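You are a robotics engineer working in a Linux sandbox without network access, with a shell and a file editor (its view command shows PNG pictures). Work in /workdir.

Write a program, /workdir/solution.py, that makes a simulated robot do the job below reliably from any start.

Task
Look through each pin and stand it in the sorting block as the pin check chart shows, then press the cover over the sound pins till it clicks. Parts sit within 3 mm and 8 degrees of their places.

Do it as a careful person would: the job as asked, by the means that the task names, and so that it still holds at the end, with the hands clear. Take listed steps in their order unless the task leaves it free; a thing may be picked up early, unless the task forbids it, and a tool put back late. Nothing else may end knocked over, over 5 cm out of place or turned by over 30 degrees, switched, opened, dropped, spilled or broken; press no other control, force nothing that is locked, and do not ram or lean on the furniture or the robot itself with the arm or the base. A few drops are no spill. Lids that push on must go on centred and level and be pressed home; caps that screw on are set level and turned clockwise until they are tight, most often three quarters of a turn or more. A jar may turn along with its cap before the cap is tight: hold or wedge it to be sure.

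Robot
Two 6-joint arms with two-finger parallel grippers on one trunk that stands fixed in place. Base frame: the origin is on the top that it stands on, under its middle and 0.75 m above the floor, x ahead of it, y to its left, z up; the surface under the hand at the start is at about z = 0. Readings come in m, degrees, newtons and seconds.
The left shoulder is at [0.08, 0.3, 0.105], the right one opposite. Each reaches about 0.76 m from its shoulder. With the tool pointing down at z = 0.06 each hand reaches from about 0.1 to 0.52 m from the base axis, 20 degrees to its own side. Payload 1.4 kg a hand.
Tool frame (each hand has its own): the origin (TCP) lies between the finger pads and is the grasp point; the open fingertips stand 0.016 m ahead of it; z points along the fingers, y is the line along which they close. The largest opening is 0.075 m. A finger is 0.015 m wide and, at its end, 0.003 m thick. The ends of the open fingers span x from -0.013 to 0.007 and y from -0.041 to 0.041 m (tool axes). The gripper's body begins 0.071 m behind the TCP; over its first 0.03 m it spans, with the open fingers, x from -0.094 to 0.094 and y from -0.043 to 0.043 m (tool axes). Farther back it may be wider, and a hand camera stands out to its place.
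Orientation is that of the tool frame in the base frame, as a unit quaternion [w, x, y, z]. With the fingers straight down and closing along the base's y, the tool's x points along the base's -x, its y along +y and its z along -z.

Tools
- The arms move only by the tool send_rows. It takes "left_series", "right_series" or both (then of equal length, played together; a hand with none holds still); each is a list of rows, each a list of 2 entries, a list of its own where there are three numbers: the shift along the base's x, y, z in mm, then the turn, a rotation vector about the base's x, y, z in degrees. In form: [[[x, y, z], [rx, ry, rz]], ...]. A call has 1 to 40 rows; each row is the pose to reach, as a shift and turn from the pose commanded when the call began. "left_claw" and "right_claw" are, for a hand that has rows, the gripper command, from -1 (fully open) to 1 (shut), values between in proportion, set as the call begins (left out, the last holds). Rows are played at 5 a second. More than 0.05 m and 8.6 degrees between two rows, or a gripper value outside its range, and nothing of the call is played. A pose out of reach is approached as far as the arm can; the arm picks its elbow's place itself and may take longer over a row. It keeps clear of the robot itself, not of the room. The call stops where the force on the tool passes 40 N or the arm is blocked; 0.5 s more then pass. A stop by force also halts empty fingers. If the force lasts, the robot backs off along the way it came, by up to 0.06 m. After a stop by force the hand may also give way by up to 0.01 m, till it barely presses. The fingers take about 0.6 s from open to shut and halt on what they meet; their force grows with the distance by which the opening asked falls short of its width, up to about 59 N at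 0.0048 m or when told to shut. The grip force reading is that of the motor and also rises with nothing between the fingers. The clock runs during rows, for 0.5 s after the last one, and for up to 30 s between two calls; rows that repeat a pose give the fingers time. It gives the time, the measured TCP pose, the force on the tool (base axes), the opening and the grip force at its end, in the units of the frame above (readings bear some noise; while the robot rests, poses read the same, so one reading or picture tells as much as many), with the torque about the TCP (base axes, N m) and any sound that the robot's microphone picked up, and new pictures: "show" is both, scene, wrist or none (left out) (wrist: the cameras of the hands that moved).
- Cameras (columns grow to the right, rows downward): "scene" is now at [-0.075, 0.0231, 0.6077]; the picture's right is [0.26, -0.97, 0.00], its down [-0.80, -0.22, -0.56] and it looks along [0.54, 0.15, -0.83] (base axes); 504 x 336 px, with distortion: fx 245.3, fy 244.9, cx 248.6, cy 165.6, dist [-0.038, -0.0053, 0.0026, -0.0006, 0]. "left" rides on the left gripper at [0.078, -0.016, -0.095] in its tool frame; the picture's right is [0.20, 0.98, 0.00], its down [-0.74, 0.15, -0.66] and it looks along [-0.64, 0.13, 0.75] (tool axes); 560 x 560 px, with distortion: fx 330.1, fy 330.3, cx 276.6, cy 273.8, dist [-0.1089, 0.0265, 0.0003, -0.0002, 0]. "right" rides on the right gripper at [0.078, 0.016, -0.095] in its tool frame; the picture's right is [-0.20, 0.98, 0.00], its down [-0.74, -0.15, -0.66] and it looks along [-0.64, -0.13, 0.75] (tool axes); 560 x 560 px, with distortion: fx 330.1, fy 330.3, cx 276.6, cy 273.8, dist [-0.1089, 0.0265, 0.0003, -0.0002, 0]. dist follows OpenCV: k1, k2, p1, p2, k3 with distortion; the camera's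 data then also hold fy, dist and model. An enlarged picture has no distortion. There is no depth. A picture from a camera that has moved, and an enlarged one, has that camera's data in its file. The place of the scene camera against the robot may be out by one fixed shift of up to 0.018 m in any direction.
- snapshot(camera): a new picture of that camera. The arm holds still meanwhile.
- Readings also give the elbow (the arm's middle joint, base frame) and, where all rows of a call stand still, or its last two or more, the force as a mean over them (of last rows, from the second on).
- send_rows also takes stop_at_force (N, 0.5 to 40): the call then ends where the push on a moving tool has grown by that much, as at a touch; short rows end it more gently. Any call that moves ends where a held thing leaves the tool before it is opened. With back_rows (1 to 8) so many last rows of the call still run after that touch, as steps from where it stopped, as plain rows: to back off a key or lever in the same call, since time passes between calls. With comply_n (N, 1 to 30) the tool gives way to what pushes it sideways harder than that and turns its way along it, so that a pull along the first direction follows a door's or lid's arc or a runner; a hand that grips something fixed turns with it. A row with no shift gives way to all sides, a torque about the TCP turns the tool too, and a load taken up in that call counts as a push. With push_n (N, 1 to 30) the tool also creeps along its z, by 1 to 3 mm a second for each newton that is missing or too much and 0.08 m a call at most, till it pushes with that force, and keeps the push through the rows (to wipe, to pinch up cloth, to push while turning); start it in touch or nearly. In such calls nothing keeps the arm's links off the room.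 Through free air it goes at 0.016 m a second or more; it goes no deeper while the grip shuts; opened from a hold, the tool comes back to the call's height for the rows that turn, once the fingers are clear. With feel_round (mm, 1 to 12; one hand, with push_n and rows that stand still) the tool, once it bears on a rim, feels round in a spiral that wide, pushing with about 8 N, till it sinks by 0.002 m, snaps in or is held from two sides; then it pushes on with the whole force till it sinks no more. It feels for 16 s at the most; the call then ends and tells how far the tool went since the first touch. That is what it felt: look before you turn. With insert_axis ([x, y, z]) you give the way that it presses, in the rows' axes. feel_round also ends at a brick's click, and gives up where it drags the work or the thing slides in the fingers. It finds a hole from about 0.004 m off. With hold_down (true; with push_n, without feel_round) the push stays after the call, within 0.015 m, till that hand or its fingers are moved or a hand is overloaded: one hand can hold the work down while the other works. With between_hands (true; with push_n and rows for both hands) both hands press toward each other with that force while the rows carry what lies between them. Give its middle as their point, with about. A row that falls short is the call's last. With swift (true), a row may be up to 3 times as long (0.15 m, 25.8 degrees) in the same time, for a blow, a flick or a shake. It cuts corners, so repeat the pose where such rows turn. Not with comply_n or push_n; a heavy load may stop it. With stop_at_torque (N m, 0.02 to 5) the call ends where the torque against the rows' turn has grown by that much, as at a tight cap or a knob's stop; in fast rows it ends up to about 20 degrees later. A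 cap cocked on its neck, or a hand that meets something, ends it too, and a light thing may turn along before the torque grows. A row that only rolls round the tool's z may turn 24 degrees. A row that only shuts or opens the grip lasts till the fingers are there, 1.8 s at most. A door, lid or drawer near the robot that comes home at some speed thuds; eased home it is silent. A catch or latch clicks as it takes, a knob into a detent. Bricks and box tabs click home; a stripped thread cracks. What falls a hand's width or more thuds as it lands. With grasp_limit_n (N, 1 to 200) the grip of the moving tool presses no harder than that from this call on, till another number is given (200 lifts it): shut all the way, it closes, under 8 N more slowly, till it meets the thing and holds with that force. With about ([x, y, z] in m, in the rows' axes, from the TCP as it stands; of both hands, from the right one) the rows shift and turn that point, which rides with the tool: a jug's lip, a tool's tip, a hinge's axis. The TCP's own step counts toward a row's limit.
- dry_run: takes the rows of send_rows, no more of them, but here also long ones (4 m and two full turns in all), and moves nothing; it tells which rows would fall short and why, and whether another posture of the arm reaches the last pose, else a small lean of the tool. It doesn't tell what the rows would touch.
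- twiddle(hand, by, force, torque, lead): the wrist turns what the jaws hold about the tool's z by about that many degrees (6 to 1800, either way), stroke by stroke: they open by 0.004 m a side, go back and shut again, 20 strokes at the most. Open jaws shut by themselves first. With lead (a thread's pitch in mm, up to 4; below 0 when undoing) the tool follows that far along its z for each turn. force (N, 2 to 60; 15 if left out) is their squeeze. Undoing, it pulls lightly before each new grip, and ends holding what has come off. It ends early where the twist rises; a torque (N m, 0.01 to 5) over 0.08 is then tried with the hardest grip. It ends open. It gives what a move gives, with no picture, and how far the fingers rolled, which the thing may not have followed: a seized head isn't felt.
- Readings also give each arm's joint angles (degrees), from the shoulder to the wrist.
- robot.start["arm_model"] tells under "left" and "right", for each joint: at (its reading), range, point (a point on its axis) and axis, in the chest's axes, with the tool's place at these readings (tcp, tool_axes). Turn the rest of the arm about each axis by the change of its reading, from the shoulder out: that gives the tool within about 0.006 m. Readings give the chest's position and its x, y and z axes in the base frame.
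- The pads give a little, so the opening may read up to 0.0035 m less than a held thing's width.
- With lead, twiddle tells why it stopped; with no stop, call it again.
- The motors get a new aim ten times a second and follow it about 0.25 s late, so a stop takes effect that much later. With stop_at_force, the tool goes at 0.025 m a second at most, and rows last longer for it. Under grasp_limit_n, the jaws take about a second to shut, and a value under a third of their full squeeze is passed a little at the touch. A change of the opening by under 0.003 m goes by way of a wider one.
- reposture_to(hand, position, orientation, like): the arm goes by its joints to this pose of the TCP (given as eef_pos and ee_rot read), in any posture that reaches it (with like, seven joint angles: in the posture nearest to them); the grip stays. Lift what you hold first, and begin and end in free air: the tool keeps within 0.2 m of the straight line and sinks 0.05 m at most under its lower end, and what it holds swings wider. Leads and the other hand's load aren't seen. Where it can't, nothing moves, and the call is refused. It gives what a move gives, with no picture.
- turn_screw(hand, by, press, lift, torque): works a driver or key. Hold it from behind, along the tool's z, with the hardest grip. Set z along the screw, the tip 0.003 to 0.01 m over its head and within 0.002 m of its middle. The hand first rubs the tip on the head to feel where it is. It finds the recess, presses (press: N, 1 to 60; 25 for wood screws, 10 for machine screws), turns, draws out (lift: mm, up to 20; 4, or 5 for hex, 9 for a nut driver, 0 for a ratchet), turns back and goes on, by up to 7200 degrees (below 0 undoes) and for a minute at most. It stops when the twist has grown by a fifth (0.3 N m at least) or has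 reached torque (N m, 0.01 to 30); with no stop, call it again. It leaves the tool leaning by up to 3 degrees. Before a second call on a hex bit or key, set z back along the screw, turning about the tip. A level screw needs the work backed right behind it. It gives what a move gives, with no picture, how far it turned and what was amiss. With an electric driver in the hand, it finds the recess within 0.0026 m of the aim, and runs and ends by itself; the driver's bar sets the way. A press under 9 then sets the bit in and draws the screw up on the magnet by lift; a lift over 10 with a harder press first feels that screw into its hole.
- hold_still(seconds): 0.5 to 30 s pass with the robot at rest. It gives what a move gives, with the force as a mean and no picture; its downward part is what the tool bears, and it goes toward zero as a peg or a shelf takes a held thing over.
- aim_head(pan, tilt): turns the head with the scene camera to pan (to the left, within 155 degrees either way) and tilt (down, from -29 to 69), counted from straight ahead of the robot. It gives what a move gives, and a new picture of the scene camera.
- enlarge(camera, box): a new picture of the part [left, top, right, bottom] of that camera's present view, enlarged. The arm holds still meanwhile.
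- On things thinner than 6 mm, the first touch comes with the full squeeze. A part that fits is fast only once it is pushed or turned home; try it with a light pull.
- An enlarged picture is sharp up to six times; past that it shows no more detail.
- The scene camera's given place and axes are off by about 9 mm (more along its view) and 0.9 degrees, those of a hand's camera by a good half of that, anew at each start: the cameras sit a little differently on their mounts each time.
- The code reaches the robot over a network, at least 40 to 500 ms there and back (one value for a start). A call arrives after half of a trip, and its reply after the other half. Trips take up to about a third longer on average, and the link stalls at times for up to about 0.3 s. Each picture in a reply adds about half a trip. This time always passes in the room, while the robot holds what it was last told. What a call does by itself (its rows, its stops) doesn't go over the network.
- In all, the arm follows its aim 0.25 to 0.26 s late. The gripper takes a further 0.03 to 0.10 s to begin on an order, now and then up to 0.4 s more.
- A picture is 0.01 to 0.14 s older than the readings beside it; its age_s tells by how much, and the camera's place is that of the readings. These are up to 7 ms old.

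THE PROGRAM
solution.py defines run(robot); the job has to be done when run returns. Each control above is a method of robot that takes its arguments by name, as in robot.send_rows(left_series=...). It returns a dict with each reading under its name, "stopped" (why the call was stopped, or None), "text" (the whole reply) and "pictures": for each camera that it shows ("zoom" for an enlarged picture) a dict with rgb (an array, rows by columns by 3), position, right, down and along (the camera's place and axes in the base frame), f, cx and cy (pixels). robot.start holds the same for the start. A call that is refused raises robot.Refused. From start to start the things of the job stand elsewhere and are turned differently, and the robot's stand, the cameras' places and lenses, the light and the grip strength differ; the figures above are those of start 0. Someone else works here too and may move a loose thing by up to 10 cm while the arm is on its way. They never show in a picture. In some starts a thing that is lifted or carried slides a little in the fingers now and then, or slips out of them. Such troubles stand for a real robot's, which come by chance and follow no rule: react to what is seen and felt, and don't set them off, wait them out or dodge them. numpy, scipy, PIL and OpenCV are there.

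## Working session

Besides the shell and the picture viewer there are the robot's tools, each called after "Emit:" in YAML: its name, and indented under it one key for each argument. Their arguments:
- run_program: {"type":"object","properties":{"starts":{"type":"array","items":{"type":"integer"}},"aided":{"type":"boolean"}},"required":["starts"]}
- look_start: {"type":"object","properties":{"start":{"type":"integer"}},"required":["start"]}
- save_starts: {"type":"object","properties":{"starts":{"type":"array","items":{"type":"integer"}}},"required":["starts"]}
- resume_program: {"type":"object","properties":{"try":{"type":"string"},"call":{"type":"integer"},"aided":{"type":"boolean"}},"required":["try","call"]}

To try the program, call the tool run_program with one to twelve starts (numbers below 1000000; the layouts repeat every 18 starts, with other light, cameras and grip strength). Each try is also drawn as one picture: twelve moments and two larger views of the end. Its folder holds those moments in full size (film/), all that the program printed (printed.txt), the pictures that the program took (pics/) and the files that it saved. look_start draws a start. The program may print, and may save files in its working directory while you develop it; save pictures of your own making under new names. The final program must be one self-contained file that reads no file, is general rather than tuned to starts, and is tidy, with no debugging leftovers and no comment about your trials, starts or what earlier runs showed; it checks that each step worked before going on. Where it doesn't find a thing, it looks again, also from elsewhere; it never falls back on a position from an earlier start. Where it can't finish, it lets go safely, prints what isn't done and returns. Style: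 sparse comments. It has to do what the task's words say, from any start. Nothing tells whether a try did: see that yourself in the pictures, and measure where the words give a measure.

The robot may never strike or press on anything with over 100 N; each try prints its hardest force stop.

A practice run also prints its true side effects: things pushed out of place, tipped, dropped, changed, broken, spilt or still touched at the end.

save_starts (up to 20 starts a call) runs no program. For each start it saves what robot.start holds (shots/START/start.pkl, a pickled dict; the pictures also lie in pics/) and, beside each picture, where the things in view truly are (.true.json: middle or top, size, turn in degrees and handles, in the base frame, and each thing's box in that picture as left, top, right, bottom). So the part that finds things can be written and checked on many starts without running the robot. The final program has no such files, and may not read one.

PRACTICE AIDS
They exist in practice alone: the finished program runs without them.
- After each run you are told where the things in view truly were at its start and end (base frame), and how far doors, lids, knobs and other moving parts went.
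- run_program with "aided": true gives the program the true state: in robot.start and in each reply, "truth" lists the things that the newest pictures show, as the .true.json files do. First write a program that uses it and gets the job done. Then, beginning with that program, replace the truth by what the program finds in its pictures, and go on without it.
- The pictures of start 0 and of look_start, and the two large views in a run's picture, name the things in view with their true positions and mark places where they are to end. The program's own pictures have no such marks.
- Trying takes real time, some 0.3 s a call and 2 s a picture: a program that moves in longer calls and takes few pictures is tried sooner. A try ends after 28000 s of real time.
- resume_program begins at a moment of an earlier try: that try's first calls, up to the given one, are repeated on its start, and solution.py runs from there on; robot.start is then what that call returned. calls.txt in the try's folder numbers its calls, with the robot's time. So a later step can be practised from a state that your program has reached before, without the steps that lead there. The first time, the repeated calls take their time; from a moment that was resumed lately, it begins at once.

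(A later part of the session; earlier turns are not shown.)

View /workdir/tmp/a.png

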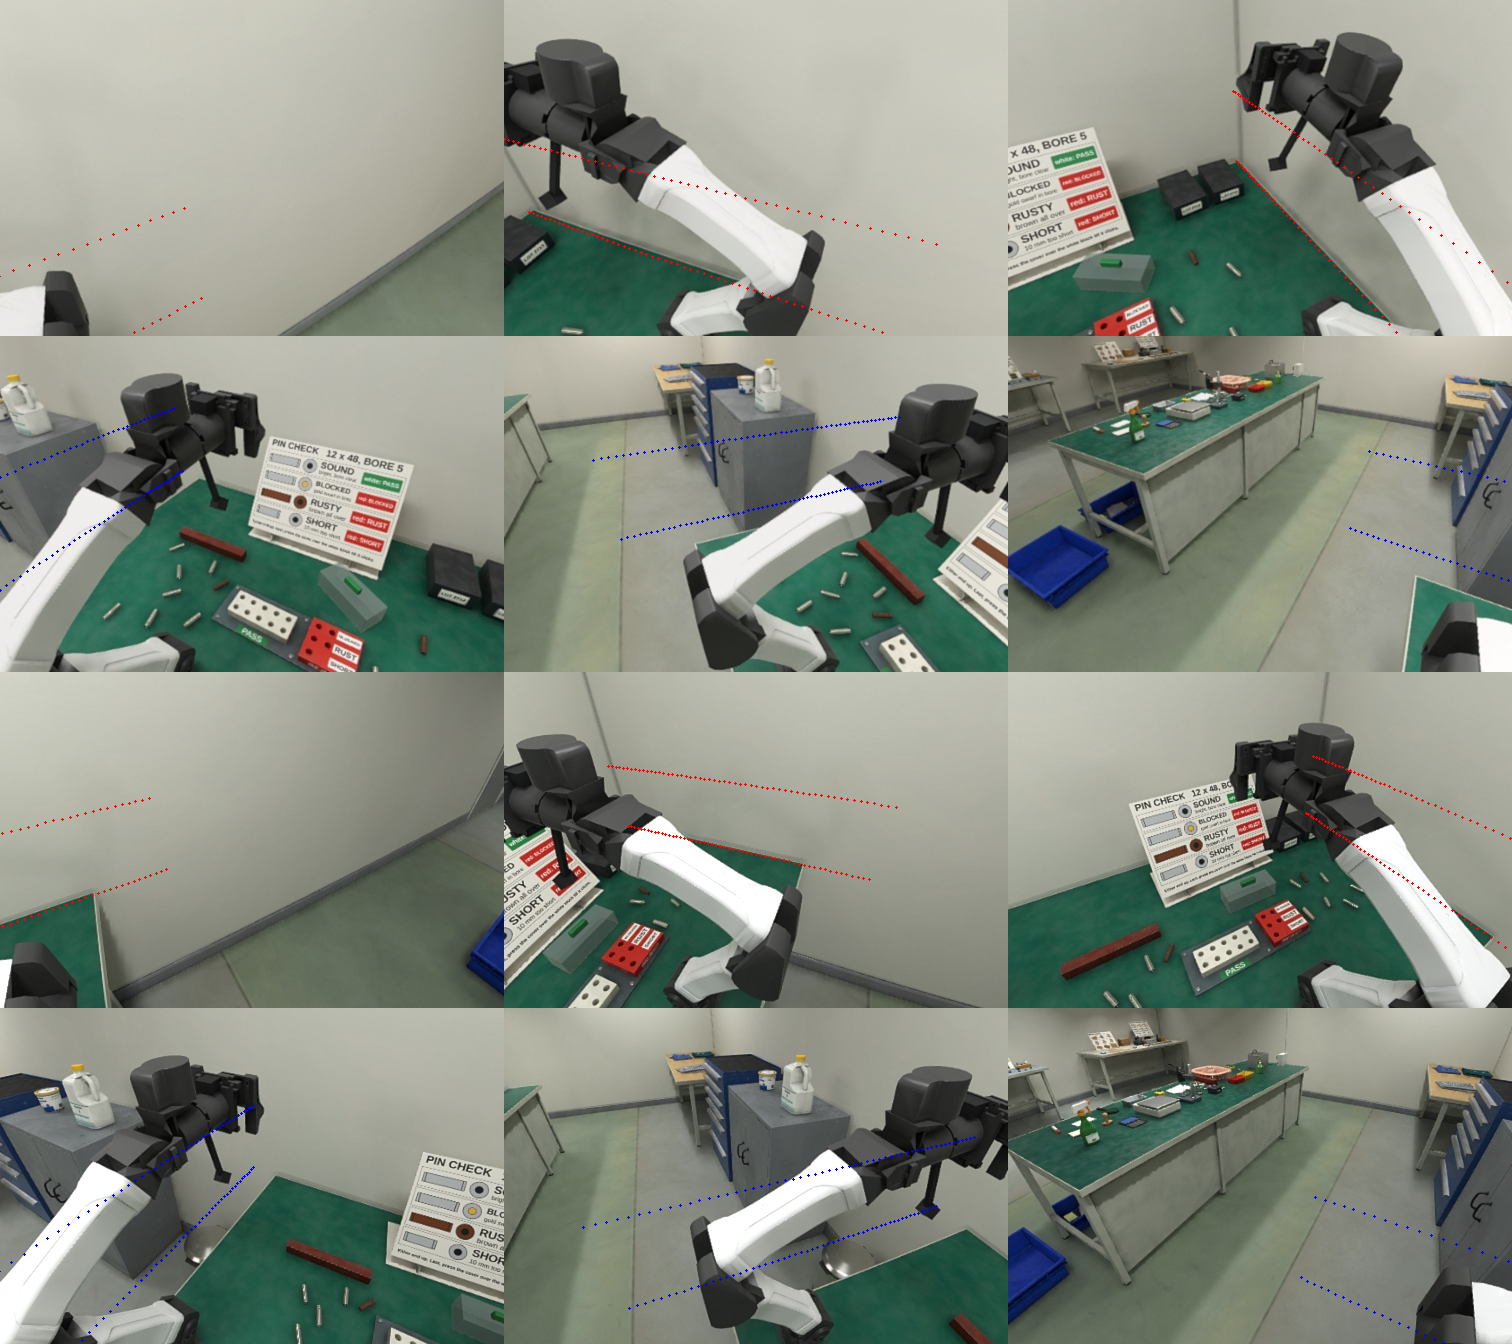

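```bash
cd /workdir && cp tmp/sol_dev.py solution.py && cat solution.py && wc -l src/* && cat src/10_geom.py src/20_arm.py
```

```text
import os; os.environ['OMP_NUM_THREADS']='1'
import sys,time; sys.path.insert(0,'/workdir')
import dev,core
from core import *
def run(robot):
    cv2.setNumThreads(1); p=dev.Proxy(robot); core.print=lambda *a: print(p.n,*a)
    j=p.job=Job(p)
    try: j.work()
    except Snag as e: print(p.n,'END',e)
    print('real',round(time.time()-p.t),'cpu',round(time.process_time()-p.c),'calls',p.n,list(j.filled))
  106 src/10_geom.py
  255 src/20_arm.py
  193 src/30_cam.py
  135 src/40_find.py
   87 src/50_room.py
  257 src/60_job.py
  290 src/70_pins.py
  149 src/80_cover.py
 1472 total
"""Check clevis pins, stand them in the sorting block, and press the cover over the sound ones.

Lengths are in metres, angles in radians, poses are 4x4 matrices. The sorting block is the
reference for everything: the head and both arms are calibrated against it while the job runs.
"""
import itertools
import re
from collections import namedtuple

import cv2
import numpy as np
from scipy.optimize import least_squares
from scipy.spatial.transform import Rotation

DEG = np.pi / 180
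X, Y, Z = 0, 1, 2
inv, norm = np.linalg.inv, np.linalg.norm


class Snag(Exception):
    """A step did not work out."""


# ---------------------------------------------------------------- geometry

def turn(axis, angle):
    angle = np.asarray(angle, float)
    pose = np.broadcast_to(np.eye(4), angle.shape + (4, 4)).copy()
    i, j = (axis + 1) % 3, (axis + 2) % 3
    pose[..., i, i] = pose[..., j, j] = np.cos(angle)
    pose[..., j, i], pose[..., i, j] = np.sin(angle), -np.sin(angle)
    return pose


def vec(*parts):
    return np.stack(np.broadcast_arrays(*parts), -1).astype(float)


def shift(x=0.0, y=0.0, z=0.0):
    offset = vec(x, y, z)
    pose = np.broadcast_to(np.eye(4), offset.shape[:-1] + (4, 4)).copy()
    pose[..., :3, 3] = offset
    return pose


def twist(six):
    pose = shift(*six[:3])
    pose[:3, :3] = Rotation.from_rotvec(six[3:]).as_matrix()
    return pose


def spin(pose):
    return Rotation.from_matrix(pose[..., :3, :3]).as_rotvec()


def place(pose):
    return pose[..., :3, 3]


def untwist(pose):
    return np.concatenate([place(pose), spin(pose)], -1)


def heading(pose):
    return np.arctan2(pose[..., 1, 0], pose[..., 0, 0])


def flat(x, y, z, yaw):
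    return shift(x, y, z) @ turn(Z, yaw)


def carry(pose, points):
    points = np.asarray(points, float)
    origin = place(pose) if pose.ndim == 2 else place(pose)[..., None, :]
    return points @ pose[..., :3, :3].swapaxes(-1, -2) + origin


def unit(v):
    return v / norm(v, axis=-1, keepdims=True)


def steps(low, high, step):
    return np.linspace(low, high, int(round((high - low) / step)) + 1)


def grid(*axes):
    return [a.ravel() for a in np.meshgrid(*axes, indexing="ij")]


def corners(xs, ys, zs):
    return vec(*grid(xs, ys, zs))


# ---------------------------------------------------------------- the parts

RADIUS, LONG, SHORT = 0.006, 0.048, 0.038
TOP, DEPTH, RIM = 0.030, 0.020, 0.0073
# In the block's frame: origin under the white block's middle, x away from the robot.
WHITE, RED = (-0.032, 0.032, -0.080, 0.080), (-0.052, 0.052, -0.2338, -0.1154)
PLATE = (-0.060, 0.060, -0.240, 0.112)
HOLES = [("sound", x, y) for x in (0.016, -0.016) for y in (0.064, 0.032, 0.0, -0.032, -0.064)]
HOLES += [(kind, x, y) for kind, x in (("blocked", 0.034), ("rusty", 0.0))
          for y in (-0.1334, -0.1656)]
HOLES += [("short", -0.034, -0.1334)]
MIDDLE = np.array([0.0, -0.07, TOP])
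COVER, KNOB = (0.167, 0.071, 0.056), (0.045, 0.0145, 0.076)


# ---------------------------------------------------------------- arms

LINKS = np.array([0.264, 0.245, 0.07395])
FLANGE = shift(0.16635, 0, -0.044) @ turn(Y, 90 * DEG)
DOWN = turn(Y, 180 * DEG)
LOW = np.array([-140, -88, -62, -88, -88, -118]) * DEG
HIGH = np.array([140, 118, 85, 88, 88, 118]) * DEG
PARKED = np.array([0, -40, 12, 20, 0, 0]) * DEG
# Spread of the calibration: foot pose, joint zeros, camera mount, link lengths.
TRIM = np.r_[0.015, 0.015, 0.005, np.array([0.6, 0.6, 1.5, 1.5, 2, 2, 3, 3, 5]) * DEG,
             [0.004] * 3, [0.6 * DEG] * 3, [0.002] * 3]
STIFFNESS = np.array([80, 80, 80, 10, 10, 10])
STICTION = np.array([0.1, 0.25, 0.25, 0.15, 0.2, 0.15]) * DEG
PLAY = np.r_[[0.0006] * 3, [0.15 * DEG] * 3]
FINGER = np.array([(0.006, 0.016), (-0.006, 0.016), (-0.032, -0.011), (-0.053, -0.030),
                   (-0.071, -0.041), (-0.091, -0.050), (-0.094, -0.071), (0.007, -0.071),
                   (0.007, -0.045), (0.007, -0.011)])


def frames(q, links=LINKS):
    """Shoulder, elbow, both wrist joints and the tool, seen from the arm's foot."""
    q = np.moveaxis(q, -1, 0)
    shoulder = turn(Z, q[0]) @ shift(0.02) @ turn(Y, q[1])
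    elbow = shoulder @ shift(z=links[0]) @ turn(Y, q[2])
    pitch = elbow @ shift(links[1], 0, 0.06) @ turn(Y, q[3])
    wrist = pitch @ shift(links[2]) @ turn(Z, q[4])
    return shoulder, elbow, pitch, wrist, wrist @ turn(X, q[5]) @ FLANGE


def angles(tool, links=LINKS):
    """Inverse of frames; NaN where the pose is out of reach."""
    wrist = tool @ inv(FLANGE)
    x, y, z = np.moveaxis(place(wrist), -1, 0)
    swing, out = np.arctan2(y, x), np.hypot(x, y)
    m = turn(Z, -swing) @ wrist
    pitch = np.arctan2(-m[..., 2, 0], m[..., 0, 0])
    r, z = out - 0.02 - links[2] * np.cos(pitch), z + links[2] * np.sin(pitch)
    upper, fore, span = links[0], np.hypot(links[1], 0.06), np.hypot(r, z)
    span = np.where((span < upper + fore) & (span > 0.05), span, np.nan)
    lean = np.arctan2(r, z) - np.arccos((upper**2 + span**2 - fore**2) / (2 * upper * span))
    bend = (np.pi / 2 + np.arctan2(0.06, links[1])
            - np.arccos((upper**2 + fore**2 - span**2) / (2 * upper * fore)))
    return vec(swing, lean, bend, (pitch - lean - bend + np.pi) % (2 * np.pi) - np.pi,
               np.arcsin(np.clip(m[..., 1, 0], -1, 1)), np.arctan2(-m[..., 1, 2], m[..., 1, 1]))


def slack(q):
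    """Distance from the joint limits; also runs out as the wrist comes over the arm's foot."""
    lean, fore, pitch = np.moveaxis(np.cumsum(q[..., 1:4], -1), -1, 0)
    out = 0.02 + LINKS @ np.array([np.sin(lean), np.cos(fore), np.cos(pitch)]).reshape(3, -1)
    out = out.reshape(lean.shape) + 0.06 * np.sin(fore)
    limits = np.minimum(q - LOW, HIGH - q).min(-1)
    return np.nan_to_num(np.minimum(limits, (out - 0.065) * 4), nan=-1.0)


def lean_tool(azimuth, tilt):
    """Fingers down, their tips swung toward the azimuth by the tilt."""
    return turn(Z, azimuth) @ turn(Y, -tilt) @ DOWN


def finger_points(profile, width, side):
    x, z = profile.T
    thick = np.interp(z, [-0.071, -0.045, -0.011, 0.016], [0.032, 0.030, 0.009, 0.003])
    return np.vstack([vec(x, side * (width / 2 + share * thick), z) for share in (0, 1)])


def hand_balls(width, side):
    """The hand as balls (x, y, z, radius) in the tool's frame."""
    outline = np.vstack([np.linspace(a, b, int(norm(b - a) / 0.008) + 1, endpoint=False)
                         for a, b in zip(FINGER, np.roll(FINGER, -1, 0))])
    skin = np.vstack([finger_points(outline, width, 1), finger_points(outline, width, -1),
                      corners(steps(-0.094, 0.007, 0.02), steps(-0.05, 0.05, 0.02), [-0.071]),
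                      corners([-0.094, -0.044, 0.007], [-0.05, 0, 0.05], [-0.09])])
    motor = [(-0.044, 0, z, 0.034) for z in (-0.11, -0.14, -0.17)] + [(-0.085, 0, -0.12, 0.025)]
    stalk = [(x, -side * x * 0.2, -0.13 + x * 0.2, 0.012) for x in (0.0, 0.02, 0.04, 0.06)]
    camera = [(0.089, -side * 0.018, -0.108, 0.019)]
    return np.vstack([np.c_[skin, np.zeros(len(skin))], motor, stalk, camera])


class Arm:
    def __init__(self, link, name):
        self.link, self.name, self.side = link, name, 1 if name == "left" else -1
        self.foot = shift(0.06, 0.3 * self.side, 0.105)
        self.aim = self.reading()
        self.mount = inv(self.aim) @ Camera(link.state["pictures"][name]).pose
        self.trim, self.sightings, self.touches = np.zeros(len(TRIM)), [], []
        self.take()

    def sense(self, what):
        return np.asarray(self.link.state[f"{self.name}_{what}"], float)

    def reading(self):
        pose = shift(*self.sense("eef_pos"))
        pose[:3, :3] = Rotation.from_quat(np.roll(self.sense("ee_rot"), -1)).as_matrix()
        return pose

    @property
    def width(self):
        return float(self.sense("gripper_width"))

    @property
    def q(self):
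        return angles(inv(self.foot) @ self.reading())

    @property
    def q_aim(self):
        return angles(inv(self.foot) @ self.aim)

    @property
    def base(self):
        return self.foot @ twist(self.trim[:6])

    def frames(self, q, trim=None):
        trim = self.trim if trim is None else trim
        base = self.foot @ twist(trim[:6])
        return [base @ f for f in frames(q + trim[6:12], LINKS + trim[18:])]

    def tool(self, q=None):
        return self.frames(self.q if q is None else q)[-1]

    def solve(self, tool):
        return angles(inv(self.base) @ tool, LINKS + self.trim[18:]) - self.trim[6:12]

    @property
    def lens(self):
        return self.mount @ twist(self.trim[12:18])

    def eye(self, q, trim=None):
        trim = self.trim if trim is None else trim
        return self.frames(q, trim)[-1] @ self.mount @ twist(trim[12:18])

    def calibrate(self, pose, spread):
        """Take in one measured pose of the hand's camera and fit the arm's model anew."""
        weight = np.linalg.cholesky(inv(spread + np.diag(PLAY**2))).T
        self.sightings.append((self.q, inv(pose), weight))
        self.refit()

    def refit(self):
        q, back, weights = map(np.array, zip(*self.sightings))
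        touches = np.reshape(self.touches, (-1, 6))

        def misfit(scaled):
            error = (weights @ untwist(back @ self.eye(q, scaled * TRIM))[..., None]).ravel()
            tips = carry(self.frames(touches, scaled * TRIM)[-1], vec([-0.006, 0.006], 0, 0.016))
            error = np.r_[error, tips[..., 2].min(1) / 0.0012]
            return np.r_[error / (1 + (error / 3)**2)**0.25, scaled]

        self.trim = least_squares(misfit, self.trim / TRIM, method="lm").x * TRIM

    def hand(self):
        """The fingers and the gripper's body as convex pieces in the tool's frame."""
        pieces = [finger_points(FINGER[rows], self.width, side) for side in (1, -1)
                  for rows in ([0, 1, 2, 9], [2, 3, 4, 5, 6, 7, 8, 9])]
        return pieces + [corners([-0.094, 0.012], [-0.056, 0.056], [-0.066, -0.09])]

    def view(self, picture):
        """The hand camera's picture, placed in the room, with the hand itself masked."""
        camera = Camera(picture, self.lens)
        camera.hide(self.hand(), 4 if len(self.sightings) > 3 else 14)
        camera.pose = self.tool() @ self.lens
        return camera

    def rows(self, path, pace):
        """Reading poses along a path of joint angles, eased in and out."""
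        path = np.vstack([self.q_aim, path])
        fine = np.vstack([np.linspace(a, b, 12, endpoint=False) for a, b in zip(path, path[1:])]
                         + [path[-1]])
        poses = frames(fine)[-1]
        change = untwist(inv(poses[:-1]) @ poses[1:])
        cost = np.max([norm(change[:, :3], axis=1) / 0.04, norm(change[:, 3:], axis=1) / (7 * DEG),
                       abs(np.diff(fine, axis=0)).max(1) / (9 * DEG)], 0)
        cost = np.r_[0, np.cumsum(cost / pace + 1e-9)]
        share = np.cumsum(np.r_[0.5, np.ones(int(cost[-1])), 0.5, 0.2])
        q = vec(*[np.interp(share / share[-1] * cost[-1], cost, joint) for joint in fine.T])
        return self.foot @ frames(np.vstack([q, q[-1]]))[-1]

    def encode(self, poses):
        moves = (place(poses) - place(self.aim)) * 1000
        turns = spin(poses @ inv(self.aim)) / DEG
        return {f"{self.name}_series": np.stack([moves, turns], 1).tolist()}

    def play(self, poses, opening=None, look=False, **options):
        if opening is not None:
            options[f"{self.name}_claw"] = float(np.clip(1 - 2 * opening / 0.075, -1, 1))
        while len(poses):
            near = norm(spin(poses[:40] @ inv(self.aim)), axis=1) < 165 * DEG
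            count = len(near) if near.all() else int(near.argmin())
            part, poses = poses[:count], poses[count:]
            if look and not len(poses):
                options["show"] = "wrist"
            reply = self.link.call("send_rows", **self.encode(part), **options)
            self.aim = self.reading() if reply["stopped"] else part[-1]
            if reply["stopped"]:
                raise Snag(f"{self.name} arm stopped: {reply['stopped']}")
        return self.view(reply["pictures"][self.name]) if look else None

    def follow(self, path, pace=1.0, **options):
        return self.play(self.rows(path, pace), **options)

    def line(self, tool):
        start = self.tool(self.q_aim)
        swing = spin(inv(start) @ tool)
        poses = np.array([start @ twist(np.r_[0, 0, 0, swing * t]) for t in steps(0.125, 1, 0.125)])
        poses[:, :3, 3] = np.linspace(place(start), place(tool), 9)[1:]
        path = self.solve(poses)
        if slack(path).min() < 0:
            raise Snag(f"{self.name} arm is at the end of its reach")
        return path

    def slide(self, tool, pace=0.5, **options):
        return self.follow(self.line(tool), pace, **options)

    def strain(self, q, force):
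        """How far the soft joints must be aimed beyond q for the tool to exert this force."""
        moved = place(self.tool(q + 1e-4 * np.eye(6))) - place(self.tool(q))
        return moved @ force / 1e-4 / STIFFNESS

    def steer(self, q, pace=0.4, **options):
        """A short move that ends on q: each joint is aimed ahead by what holds it back."""
        now, sag = self.q, self.strain(q, (0, 0, self.weight))
        way, pull = np.sign(q - now) * (abs(q - now) > 0.08 * DEG), self.q_aim - now - sag
        lead = sag + np.where(way, way * np.clip(way * pull, STICTION, 2 * STICTION),
                              np.clip(pull, -STICTION, STICTION))
        return self.follow([now + lead, q + lead], pace, **options)

    def above(self, tool, height=0.045):
        """Joint angles over a pose; at a joint's limit the hand leans a little instead."""
        return np.clip(self.solve(shift(z=height) @ tool), LOW + 3 * DEG, HIGH - 3 * DEG)

    def take(self, held=None, balls=None, weight=0.0):
        """Note what is in the fingers: its pose in the tool's frame, its bulk and its weight."""
        self.held, self.weight = held, weight
        self.load = None if held is None else np.c_[carry(held, balls[:, :3]), balls[:, 3]]

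    def grip(self, opening, **options):
        return self.play(np.array([self.aim] * 4), opening=opening, **options)


class Link:
    """The robot, with its latest readings."""

    def __init__(self, robot):
        self.robot, self.state, self.clicked = robot, robot.start, False

    def call(self, control, **arguments):
        try:
            reply = getattr(self.robot, control)(**arguments)
        except self.robot.Refused as reason:
            raise Snag(f"{control} refused: {reason}") from None
        if "left_eef_pos" in reply:
            self.state = reply
            self.clicked |= bool(re.search(r"heard:.*(snap|click)", reply["text"]))
        return reply
```

```bash
cd /workdir && cat src/30_cam.py src/40_find.py
```

```text
# ---------------------------------------------------------------- cameras

def sample(image, uv):
    shape = uv.shape[:-1]
    uv = np.clip(uv, -9, 9000).astype(np.float32).reshape(-1, shape[-1], 2)
    values = cv2.remap(image, uv, None, cv2.INTER_LINEAR, borderMode=cv2.BORDER_REPLICATE)
    return values.reshape(shape + image.shape[2:])


def blur(image, sigma):
    return cv2.GaussianBlur(image.astype(np.float32), (0, 0), sigma)


def tint(rgb, a=0, b=1):
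    """Log ratio of two colour channels: by default low on the mat, about zero on steel."""
    return np.log((rgb[..., a] + 8) / (rgb[..., b] + 8))


class Camera:
    def __init__(self, picture, pose=None):
        self.rgb = np.asarray(picture["rgb"], np.float32)
        self.focus = np.array([picture["f"], picture.get("fy", picture["f"])])
        self.centre = np.array([picture["cx"], picture["cy"]])
        self.dist = np.array(picture.get("dist", np.zeros(5)), float)
        if pose is None:
            u, _, v = np.linalg.svd(np.array([picture[k] for k in ("right", "down", "along")]).T)
            pose = shift(*picture["position"])
            pose[:3, :3] = u @ v
        self.pose = pose
        self.open = np.zeros(self.rgb.shape[:2], np.float32)
        self.open[2:-2, 2:-2] = 1

    def pixels(self, points, pose=None):
        x, y, z = np.moveaxis(carry(inv(self.pose if pose is None else pose), points), -1, 0)
        x, y = x / np.maximum(z, 1e-3), y / np.maximum(z, 1e-3)
        k1, k2, p1, p2, k3 = self.dist
        r = np.minimum(x * x + y * y, 2.5)
        gain = 1 + r * (k1 + r * (k2 + r * k3))
        return vec(x * gain + 2 * p1 * x * y + p2 * (r + 2 * x * x),
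                   y * gain + 2 * p2 * x * y + p1 * (r + 2 * y * y)) * self.focus + self.centre

    def hide(self, pieces, margin):
        """Mask what lies behind these convex bodies."""
        for points in pieces:
            if carry(inv(self.pose), points)[:, 2].min() > 0.005:
                hull = cv2.convexHull(np.clip(self.pixels(points), -9000, 9000).astype(np.int32))
                cv2.fillConvexPoly(self.open, hull, 0)
                cv2.polylines(self.open, [hull], True, 0, 2 * margin + 1)

    def colours(self, points):
        """The colour at each point, and whether it is in sight."""
        uv = self.pixels(points)
        return sample(self.rgb, uv), sample(self.open, uv) > 0.99


def block_edges(block, filled=()):
    """Points on the rims of the holes and of both blocks, with the way to their bright side."""
    points, inward = [], []
    ring = vec(np.cos(np.arange(16) * np.pi / 8), np.sin(np.arange(16) * np.pi / 8), 0)
    for index, (_, x, y) in enumerate(HOLES):
        if index not in filled:
            points.append(ring * RIM + (x, y, TOP))
            inward.append(ring)
    for x0, x1, y0, y1 in (WHITE, RED):
        loop = vec([x0, x1, x1, x0], [y0, y0, y1, y1], TOP)
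        for a, b in zip(loop, np.roll(loop, -1, 0)):
            points.append(np.linspace(a, b, 22)[1:-1])
            inward.append(np.tile(np.cross([0, 0, 1], unit(b - a)), (20, 1)))
    return carry(block, np.vstack(points)), np.vstack(inward) @ block[:3, :3].T


def search_pose(camera, block, span):
    """Try turns of the camera within the span till the block's edges fall into place."""
    points, inward = (a[::2] for a in block_edges(block))
    image = np.log(blur(camera.rgb[..., 0], 1.5) + 15)
    image[camera.open == 0] = np.nan
    sight = unit(carry(inv(camera.pose) @ block, MIDDLE))
    reach = steps(-1, 1, 0.5 * DEG / span) * np.minimum(span, 8 * DEG) * camera.focus[0]
    offsets = vec(*grid(reach, reach))[:, None]
    best = (-1.0,)
    for roll, nearer in zip(*grid(steps(-span, span, 2 * DEG), (-0.02, 0, 0.02))):
        pose = camera.pose @ twist(np.r_[sight * nearer, sight * roll])
        bright, dark = (sample(image, camera.pixels(points + inward * d, pose) + offsets)
                        for d in (0.004, -0.005))
        score = np.nansum(np.clip(bright - dark, -0.4, 0.4), 1)
        if score.max() > best[0]:
            best = score.max(), pose, offsets[score.argmax()]
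    _, pose, offset = best
    seen = points[sample(camera.open, camera.pixels(points, pose) + offset) > 0]
    goal = camera.pixels(seen, pose) + offset
    fit = least_squares(lambda d: np.r_[(camera.pixels(seen, pose @ twist(d)) - goal).ravel(),
                                        d[:3] * 300], np.zeros(6))
    return pose @ twist(fit.x)


def fit_edges(camera, points, inward, tangents, posed, prior, ranges):
    """Refine the camera pose posed(change) on edges: the share that fit, change, covariance."""
    image = blur(camera.rgb[..., 0], 0.6)
    change = np.zeros(6)
    for reach in ranges:
        now = posed(change)
        uv = camera.pixels(points, now)
        along = camera.pixels(points + tangents * 1e-4, now) - uv
        normal = unit(along[:, ::-1] * (1, -1) + 1e-12)
        normal *= np.sign(((camera.pixels(points + inward * 1e-4, now) - uv) * normal).sum(1))[:, None]
        offsets = steps(-reach - 1, reach + 1, 0.25)
        lines = uv[:, None] + normal[:, None] * offsets[:, None]
        profile, visible = sample(image, lines), sample(camera.open, lines).min(1) > 0.99
        rise, offsets = profile[:, 4:] - profile[:, :-4], offsets[2:-2]
        peak = (rise * np.exp(-0.5 * (offsets / reach)**2)).argmax(1)
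        inner = np.clip(peak, 2, len(offsets) - 3)
        a, b, c = (rise[np.arange(len(peak)), inner + k] for k in (-2, 0, 2))
        found = offsets[inner] + np.clip(0.25 * (a - c) / np.minimum(a - 2 * b + c, -1e-3), -0.5, 0.5)
        good = visible & (peak == inner) & (b > 0.04 * profile.mean(1))
        if good.sum() < 25:
            return 0.0, change, None
        at, edge, normal = points[good], (uv + normal * found[:, None])[good], normal[good]

        def misfit(scaled):
            error = ((camera.pixels(at, posed(scaled * prior)) - edge) * normal).sum(1)
            soft = reach / 4
            return np.r_[np.sign(error) * soft * np.sqrt(np.log1p((error / soft)**2)), scaled]

        fit = least_squares(misfit, change / prior, method="lm")
        change = fit.x * prior
    share = (abs(fit.fun[:-6]) < 0.55).sum() / max(visible.sum(), 50)
    return share, change, inv(fit.jac.T @ fit.jac) * np.outer(prior, prior)


def fit_pose(camera, block, pose, prior, filled=(), ranges=(7, 5, 3, 2)):
    points, inward = block_edges(block, filled)
    share, change, spread = fit_edges(camera, points, inward, np.cross(inward, (0, 0, 1)),
                                      lambda d: pose @ twist(d), prior, ranges)
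    return share, pose @ twist(change), spread


def fit_cover(camera, cover):
    """Refine the clear cover's place and heading on its outline, which is paler inside.

    Its lower rim is left out near the block, whose edges would be taken for it.
    """
    tips = carry(cover, corners((-0.5, 0.5), (-0.5, 0.5), (0, 1)) * COVER)
    loop = tips[cv2.convexHull(camera.pixels(tips).astype(np.float32), returnPoints=False)[:, 0]]
    lines = [np.linspace(a, b, int(norm(b - a) / 0.003)) for a, b in zip(loop, np.roll(loop, -1, 0))]
    points = np.vstack([line[1:-1] for line in lines])
    tangents = unit(np.vstack([line[2:] - line[:-2] for line in lines]))
    if place(cover)[2] > 0.003:
        upper = points[:, 2] > place(cover)[2] + 0.02
        points, tangents = points[upper], tangents[upper]
    prior = np.r_[0.004, 0.004, 0.0001, 0.05 * DEG, 0.05 * DEG, 2 * DEG]
    share, change, _ = fit_edges(camera, points, unit(tips.mean(0) - points), tangents,
                                 lambda d: cover @ inv(cover @ twist(d)) @ camera.pose,
                                 prior, (12, 8, 5, 3))
    return share, cover @ twist(change)


def locate(camera, block, span, filled=()):
    """Search and refine; the rows of holes repeat, so one pitch either way is tried as well."""
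    best = fit_pose(camera, block, search_pose(camera, block, span), doubt(0.03, 4), filled)
    others = [fit_pose(camera, block, block @ shift(y=y) @ inv(block) @ best[1], doubt(0.03, 4), filled)
              for y in (-0.032, 0.032) if best[0] < 0.85]
    return max([best] + others, key=lambda fit: fit[0])


def doubt(metres, degrees):
    return np.r_[[metres] * 3, [degrees * DEG] * 3]


def plane(xs, ys, z):
    return vec(xs[:, None], ys[None], z)


def spot_block(camera):
    """Rough pose of the sorting block: a white slab with a red one on its right."""
    cell = 0.004
    xs, ys = steps(0.0, 0.52, cell), steps(-0.7, 0.6, cell)
    rgb, seen = camera.colours(plane(xs, ys, TOP))
    red = (seen & (tint(rgb) > 0.6) & (rgb[..., 0] > 70)).astype(np.float32)
    white = (seen & (abs(tint(rgb)) < 0.3) & (rgb.min(-1) > 110)).astype(np.float32)
    patch, best = plane(steps(-0.18, 0.18, cell), steps(-0.28, 0.28, cell), 0), (0.45, None)
    for yaw in steps(-30, 30, 3) * DEG:
        x, y, _ = np.moveaxis(carry(turn(Z, -yaw), patch), -1, 0)
        score = 0
        for image, (x0, x1, y0, y1) in ((white, WHITE), (red, RED)):
            outside = np.max([x0 - x, x - x1, y0 - y, y - y1], 0)
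            inner, border = outside < 0, (outside > 0.004) & (outside < 0.025)
            score = score + cv2.filter2D(image, -1, inner / inner.sum() - border / border.sum()) / 2
        i, j = np.unravel_index(score.argmax(), score.shape)
        if score[i, j] > best[0]:
            best = score[i, j], flat(xs[i], ys[j], 0, yaw)
    return best[1]


# ---------------------------------------------------------------- finding things

class Pin:
    def __init__(self, pose, length=LONG, rusty=False):
        self.pose, self.length, self.rusty = pose, length, rusty
        self.blocked, self.sure, self.failures = False, False, 0

    @property
    def kind(self):
        if self.rusty:
            return "rusty"
        return "short" if self.length == SHORT else "blocked" if self.blocked else "sound"

    @property
    def balls(self):
        return vec(steps(-1, 1, 0.4) * (self.length / 2 - RADIUS), 0, 0, RADIUS)

    def near(self, pins, reach=0.02):
        gaps = [norm(place(pin.pose) - place(self.pose)) for pin in pins]
        return pins[np.argmin(gaps)] if gaps and min(gaps) < reach else None


def off_mat(rgb, seen, cell):
    """From 0 on the mat to 1 on slim things that are not green."""
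    shade = tint(rgb)
    usual = np.median(shade[seen])
    coded = np.clip(np.where(seen, shade, usual) * 80 + 200, 0, 255).astype(np.uint8)
    mat = np.minimum(cv2.medianBlur(coded, int(0.03 / cell) * 2 + 1) / 80 - 2.5, 0.4 * usual)
    image = (np.clip((shade - mat) / np.maximum(-mat, 0.2), 0, 1) * seen).astype(np.float32)
    size = int(0.018 / cell) * 2 + 1
    disc = cv2.getStructuringElement(cv2.MORPH_ELLIPSE, (size, size))
    return image - cv2.dilate(cv2.morphologyEx(image, cv2.MORPH_OPEN, disc), np.ones((3, 3)))


def find_pins(camera, xs, ys):
    """Rough poses of the pins lying in this area."""
    cell, points = xs[1] - xs[0], plane(xs, ys, RADIUS)
    rgb, seen = camera.colours(points)
    if seen.sum() < 500:
        return []
    image = np.maximum(off_mat(blur(rgb, 0.001 / cell), seen, cell), 0)
    _, labels, boxes, _ = cv2.connectedComponentsWithStats((image > 0.4).astype(np.uint8))
    image[(boxes[:, 2:4].max(1) * cell > 0.12)[labels] & (labels > 0)] = 0
    patch, yaws = plane(*[steps(-20, 20, 1) * cell] * 2, 0), steps(0, 170, 10) * DEG
    scores = []
    for yaw in yaws:
        u, v, _ = np.moveaxis(abs(carry(turn(Z, -yaw), patch)), -1, 0)
        body, flanks = (u < 0.022) & (v < 0.0045), (u < 0.022) & (abs(v - 0.012) < 0.002)
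        scores.append(cv2.filter2D(image, -1, body / body.sum() - 0.7 * flanks / flanks.sum()))
    best, which, poses = np.max(scores, 0), np.argmax(scores, 0), []
    while best.max() > 0.38:
        i, j = np.unravel_index(best.argmax(), best.shape)
        poses.append(flat(xs[i], ys[j], RADIUS, yaws[which[i, j]]))
        u, v, _ = np.moveaxis(abs(carry(inv(poses[-1]), points)), -1, 0)
        best[(u < 0.042) & (v < 0.011)] = 0
    return poses


def measure_pin(camera, pose, free=0.015):
    """Refine a pin within the x-y plane of its pose; its sides show up to x = free."""
    us, vs = steps(-0.04, 0.04, 0.0004), steps(-0.022, 0.022, 0.0004)
    for _ in range(3):
        rgb, seen = camera.colours(carry(pose, plane(us, vs, 0)))
        rgb = blur(rgb, 1.0)
        shade = tint(rgb)
        beside = seen & (abs(vs) > 0.009) & (abs(us) < 0.03)[:, None]
        body = seen & (abs(vs) < 0.003) & ((us > -0.015) & (us < free))[:, None]
        if beside.sum() < 400 or body.sum() < 200:
            return None
        mat, metal = np.median(shade[beside]), np.percentile(shade[body], 65)
        if metal - mat < 0.07:
            return None
        cover = np.clip((shade - mat) / (metal - mat) * 2 - 0.4, 0, 1)
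        rows = (us > -0.017) & (us < free)
        weight = (cover * seen * (abs(vs) < 0.009))[rows] + 1e-6
        slope, aside = np.polyfit(us[rows], weight @ vs / weight.sum(1), 1, w=weight.sum(1))
        pose = pose @ flat(0, aside, 0, np.arctan(slope))
        run = np.cumsum(cover[:, abs(vs - aside) < 0.002].mean(1) - 0.5)
        first = np.argmin(np.where(us < -0.006, run, np.inf))
        last = np.argmax(np.where(us > 0.006, run, -np.inf))
        ends = us[[first, last]] + 0.0002
        sight = carry(inv(pose), place(camera.pose)) - vec(ends, 0, 0)
        ends += np.array([0.005, -0.005]) * abs(sight[:, 0]) / norm(sight[:, 1:], axis=1)
        pose = pose @ shift(ends.mean())
        free -= ends.mean() if free < 0.015 else 0
    if not 0.028 < np.ptp(ends) < 0.06:
        return None
    return Pin(pose, SHORT if np.ptp(ends) < 0.043 else LONG, np.median(shade[body]) > 0.25)


def read_bore(camera, end):
    """Look at a pin end-on: is its bore blocked (True), clear (False), or neither (None)?"""
    cell = 0.0003
    across = steps(-0.018, 0.018, cell)
    rgb, _ = camera.colours(carry(end, vec(0, across[:, None], across[None])))
    rgb = blur(rgb, 1.2)
    green = np.clip(tint(rgb) / min(np.percentile(tint(rgb), 20), -0.2), 0, 1)
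    gold = np.clip(tint(rgb, 0, 2) - np.median(tint(rgb, 0, 2)[abs(green - 0.1) < 0.3]), 0, 1)
    inner = slice(20, -20)

    def spot(image):
        ring = [np.roll(image, (round(r * np.cos(a)), round(r * np.sin(a))), (0, 1))
                for a in np.arange(12) * np.pi / 6 for r in (0.0042 / cell,)]
        return (blur(image, 0.0006 / cell) - np.max(ring, 0))[inner, inner].max()

    clear, plug = spot(green), spot(gold)
    return None if (clear > 0.45) == (plug > 0.4) else bool(plug > 0.4)


def footprints(camera, test, low, high, xs, ys):
    """Pose, length and width of upright things of one colour that reach from low to high."""
    mask = np.ones((len(xs), len(ys)), bool)
    for z in (low, high):
        rgb, seen = camera.colours(plane(xs, ys, z))
        mask &= seen & test(blur(rgb, 0.6))
    mask = cv2.morphologyEx(mask.astype(np.uint8), cv2.MORPH_OPEN, np.ones((3, 3)))
    count, labels = cv2.connectedComponents(mask)
    found = []
    for label in range(1, count):
        i, j = np.nonzero(labels == label)
        points = np.c_[xs[i], ys[j]]
        size, axes = np.linalg.eigh(np.cov(points.T))
        found.append((flat(*points.mean(0), 0, np.arctan2(axes[1, 1], axes[0, 1])),
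                      *np.sqrt(12 * size[::-1])))
    return sorted(found, key=lambda thing: -thing[1] * thing[2])


def knob_green(rgb):
    return (tint(rgb, 1, 2) - np.median(tint(rgb, 1, 2)) > 0.2) & (tint(rgb) < -0.4)


def brown(rgb):
    return tint(rgb) > 0.2
```

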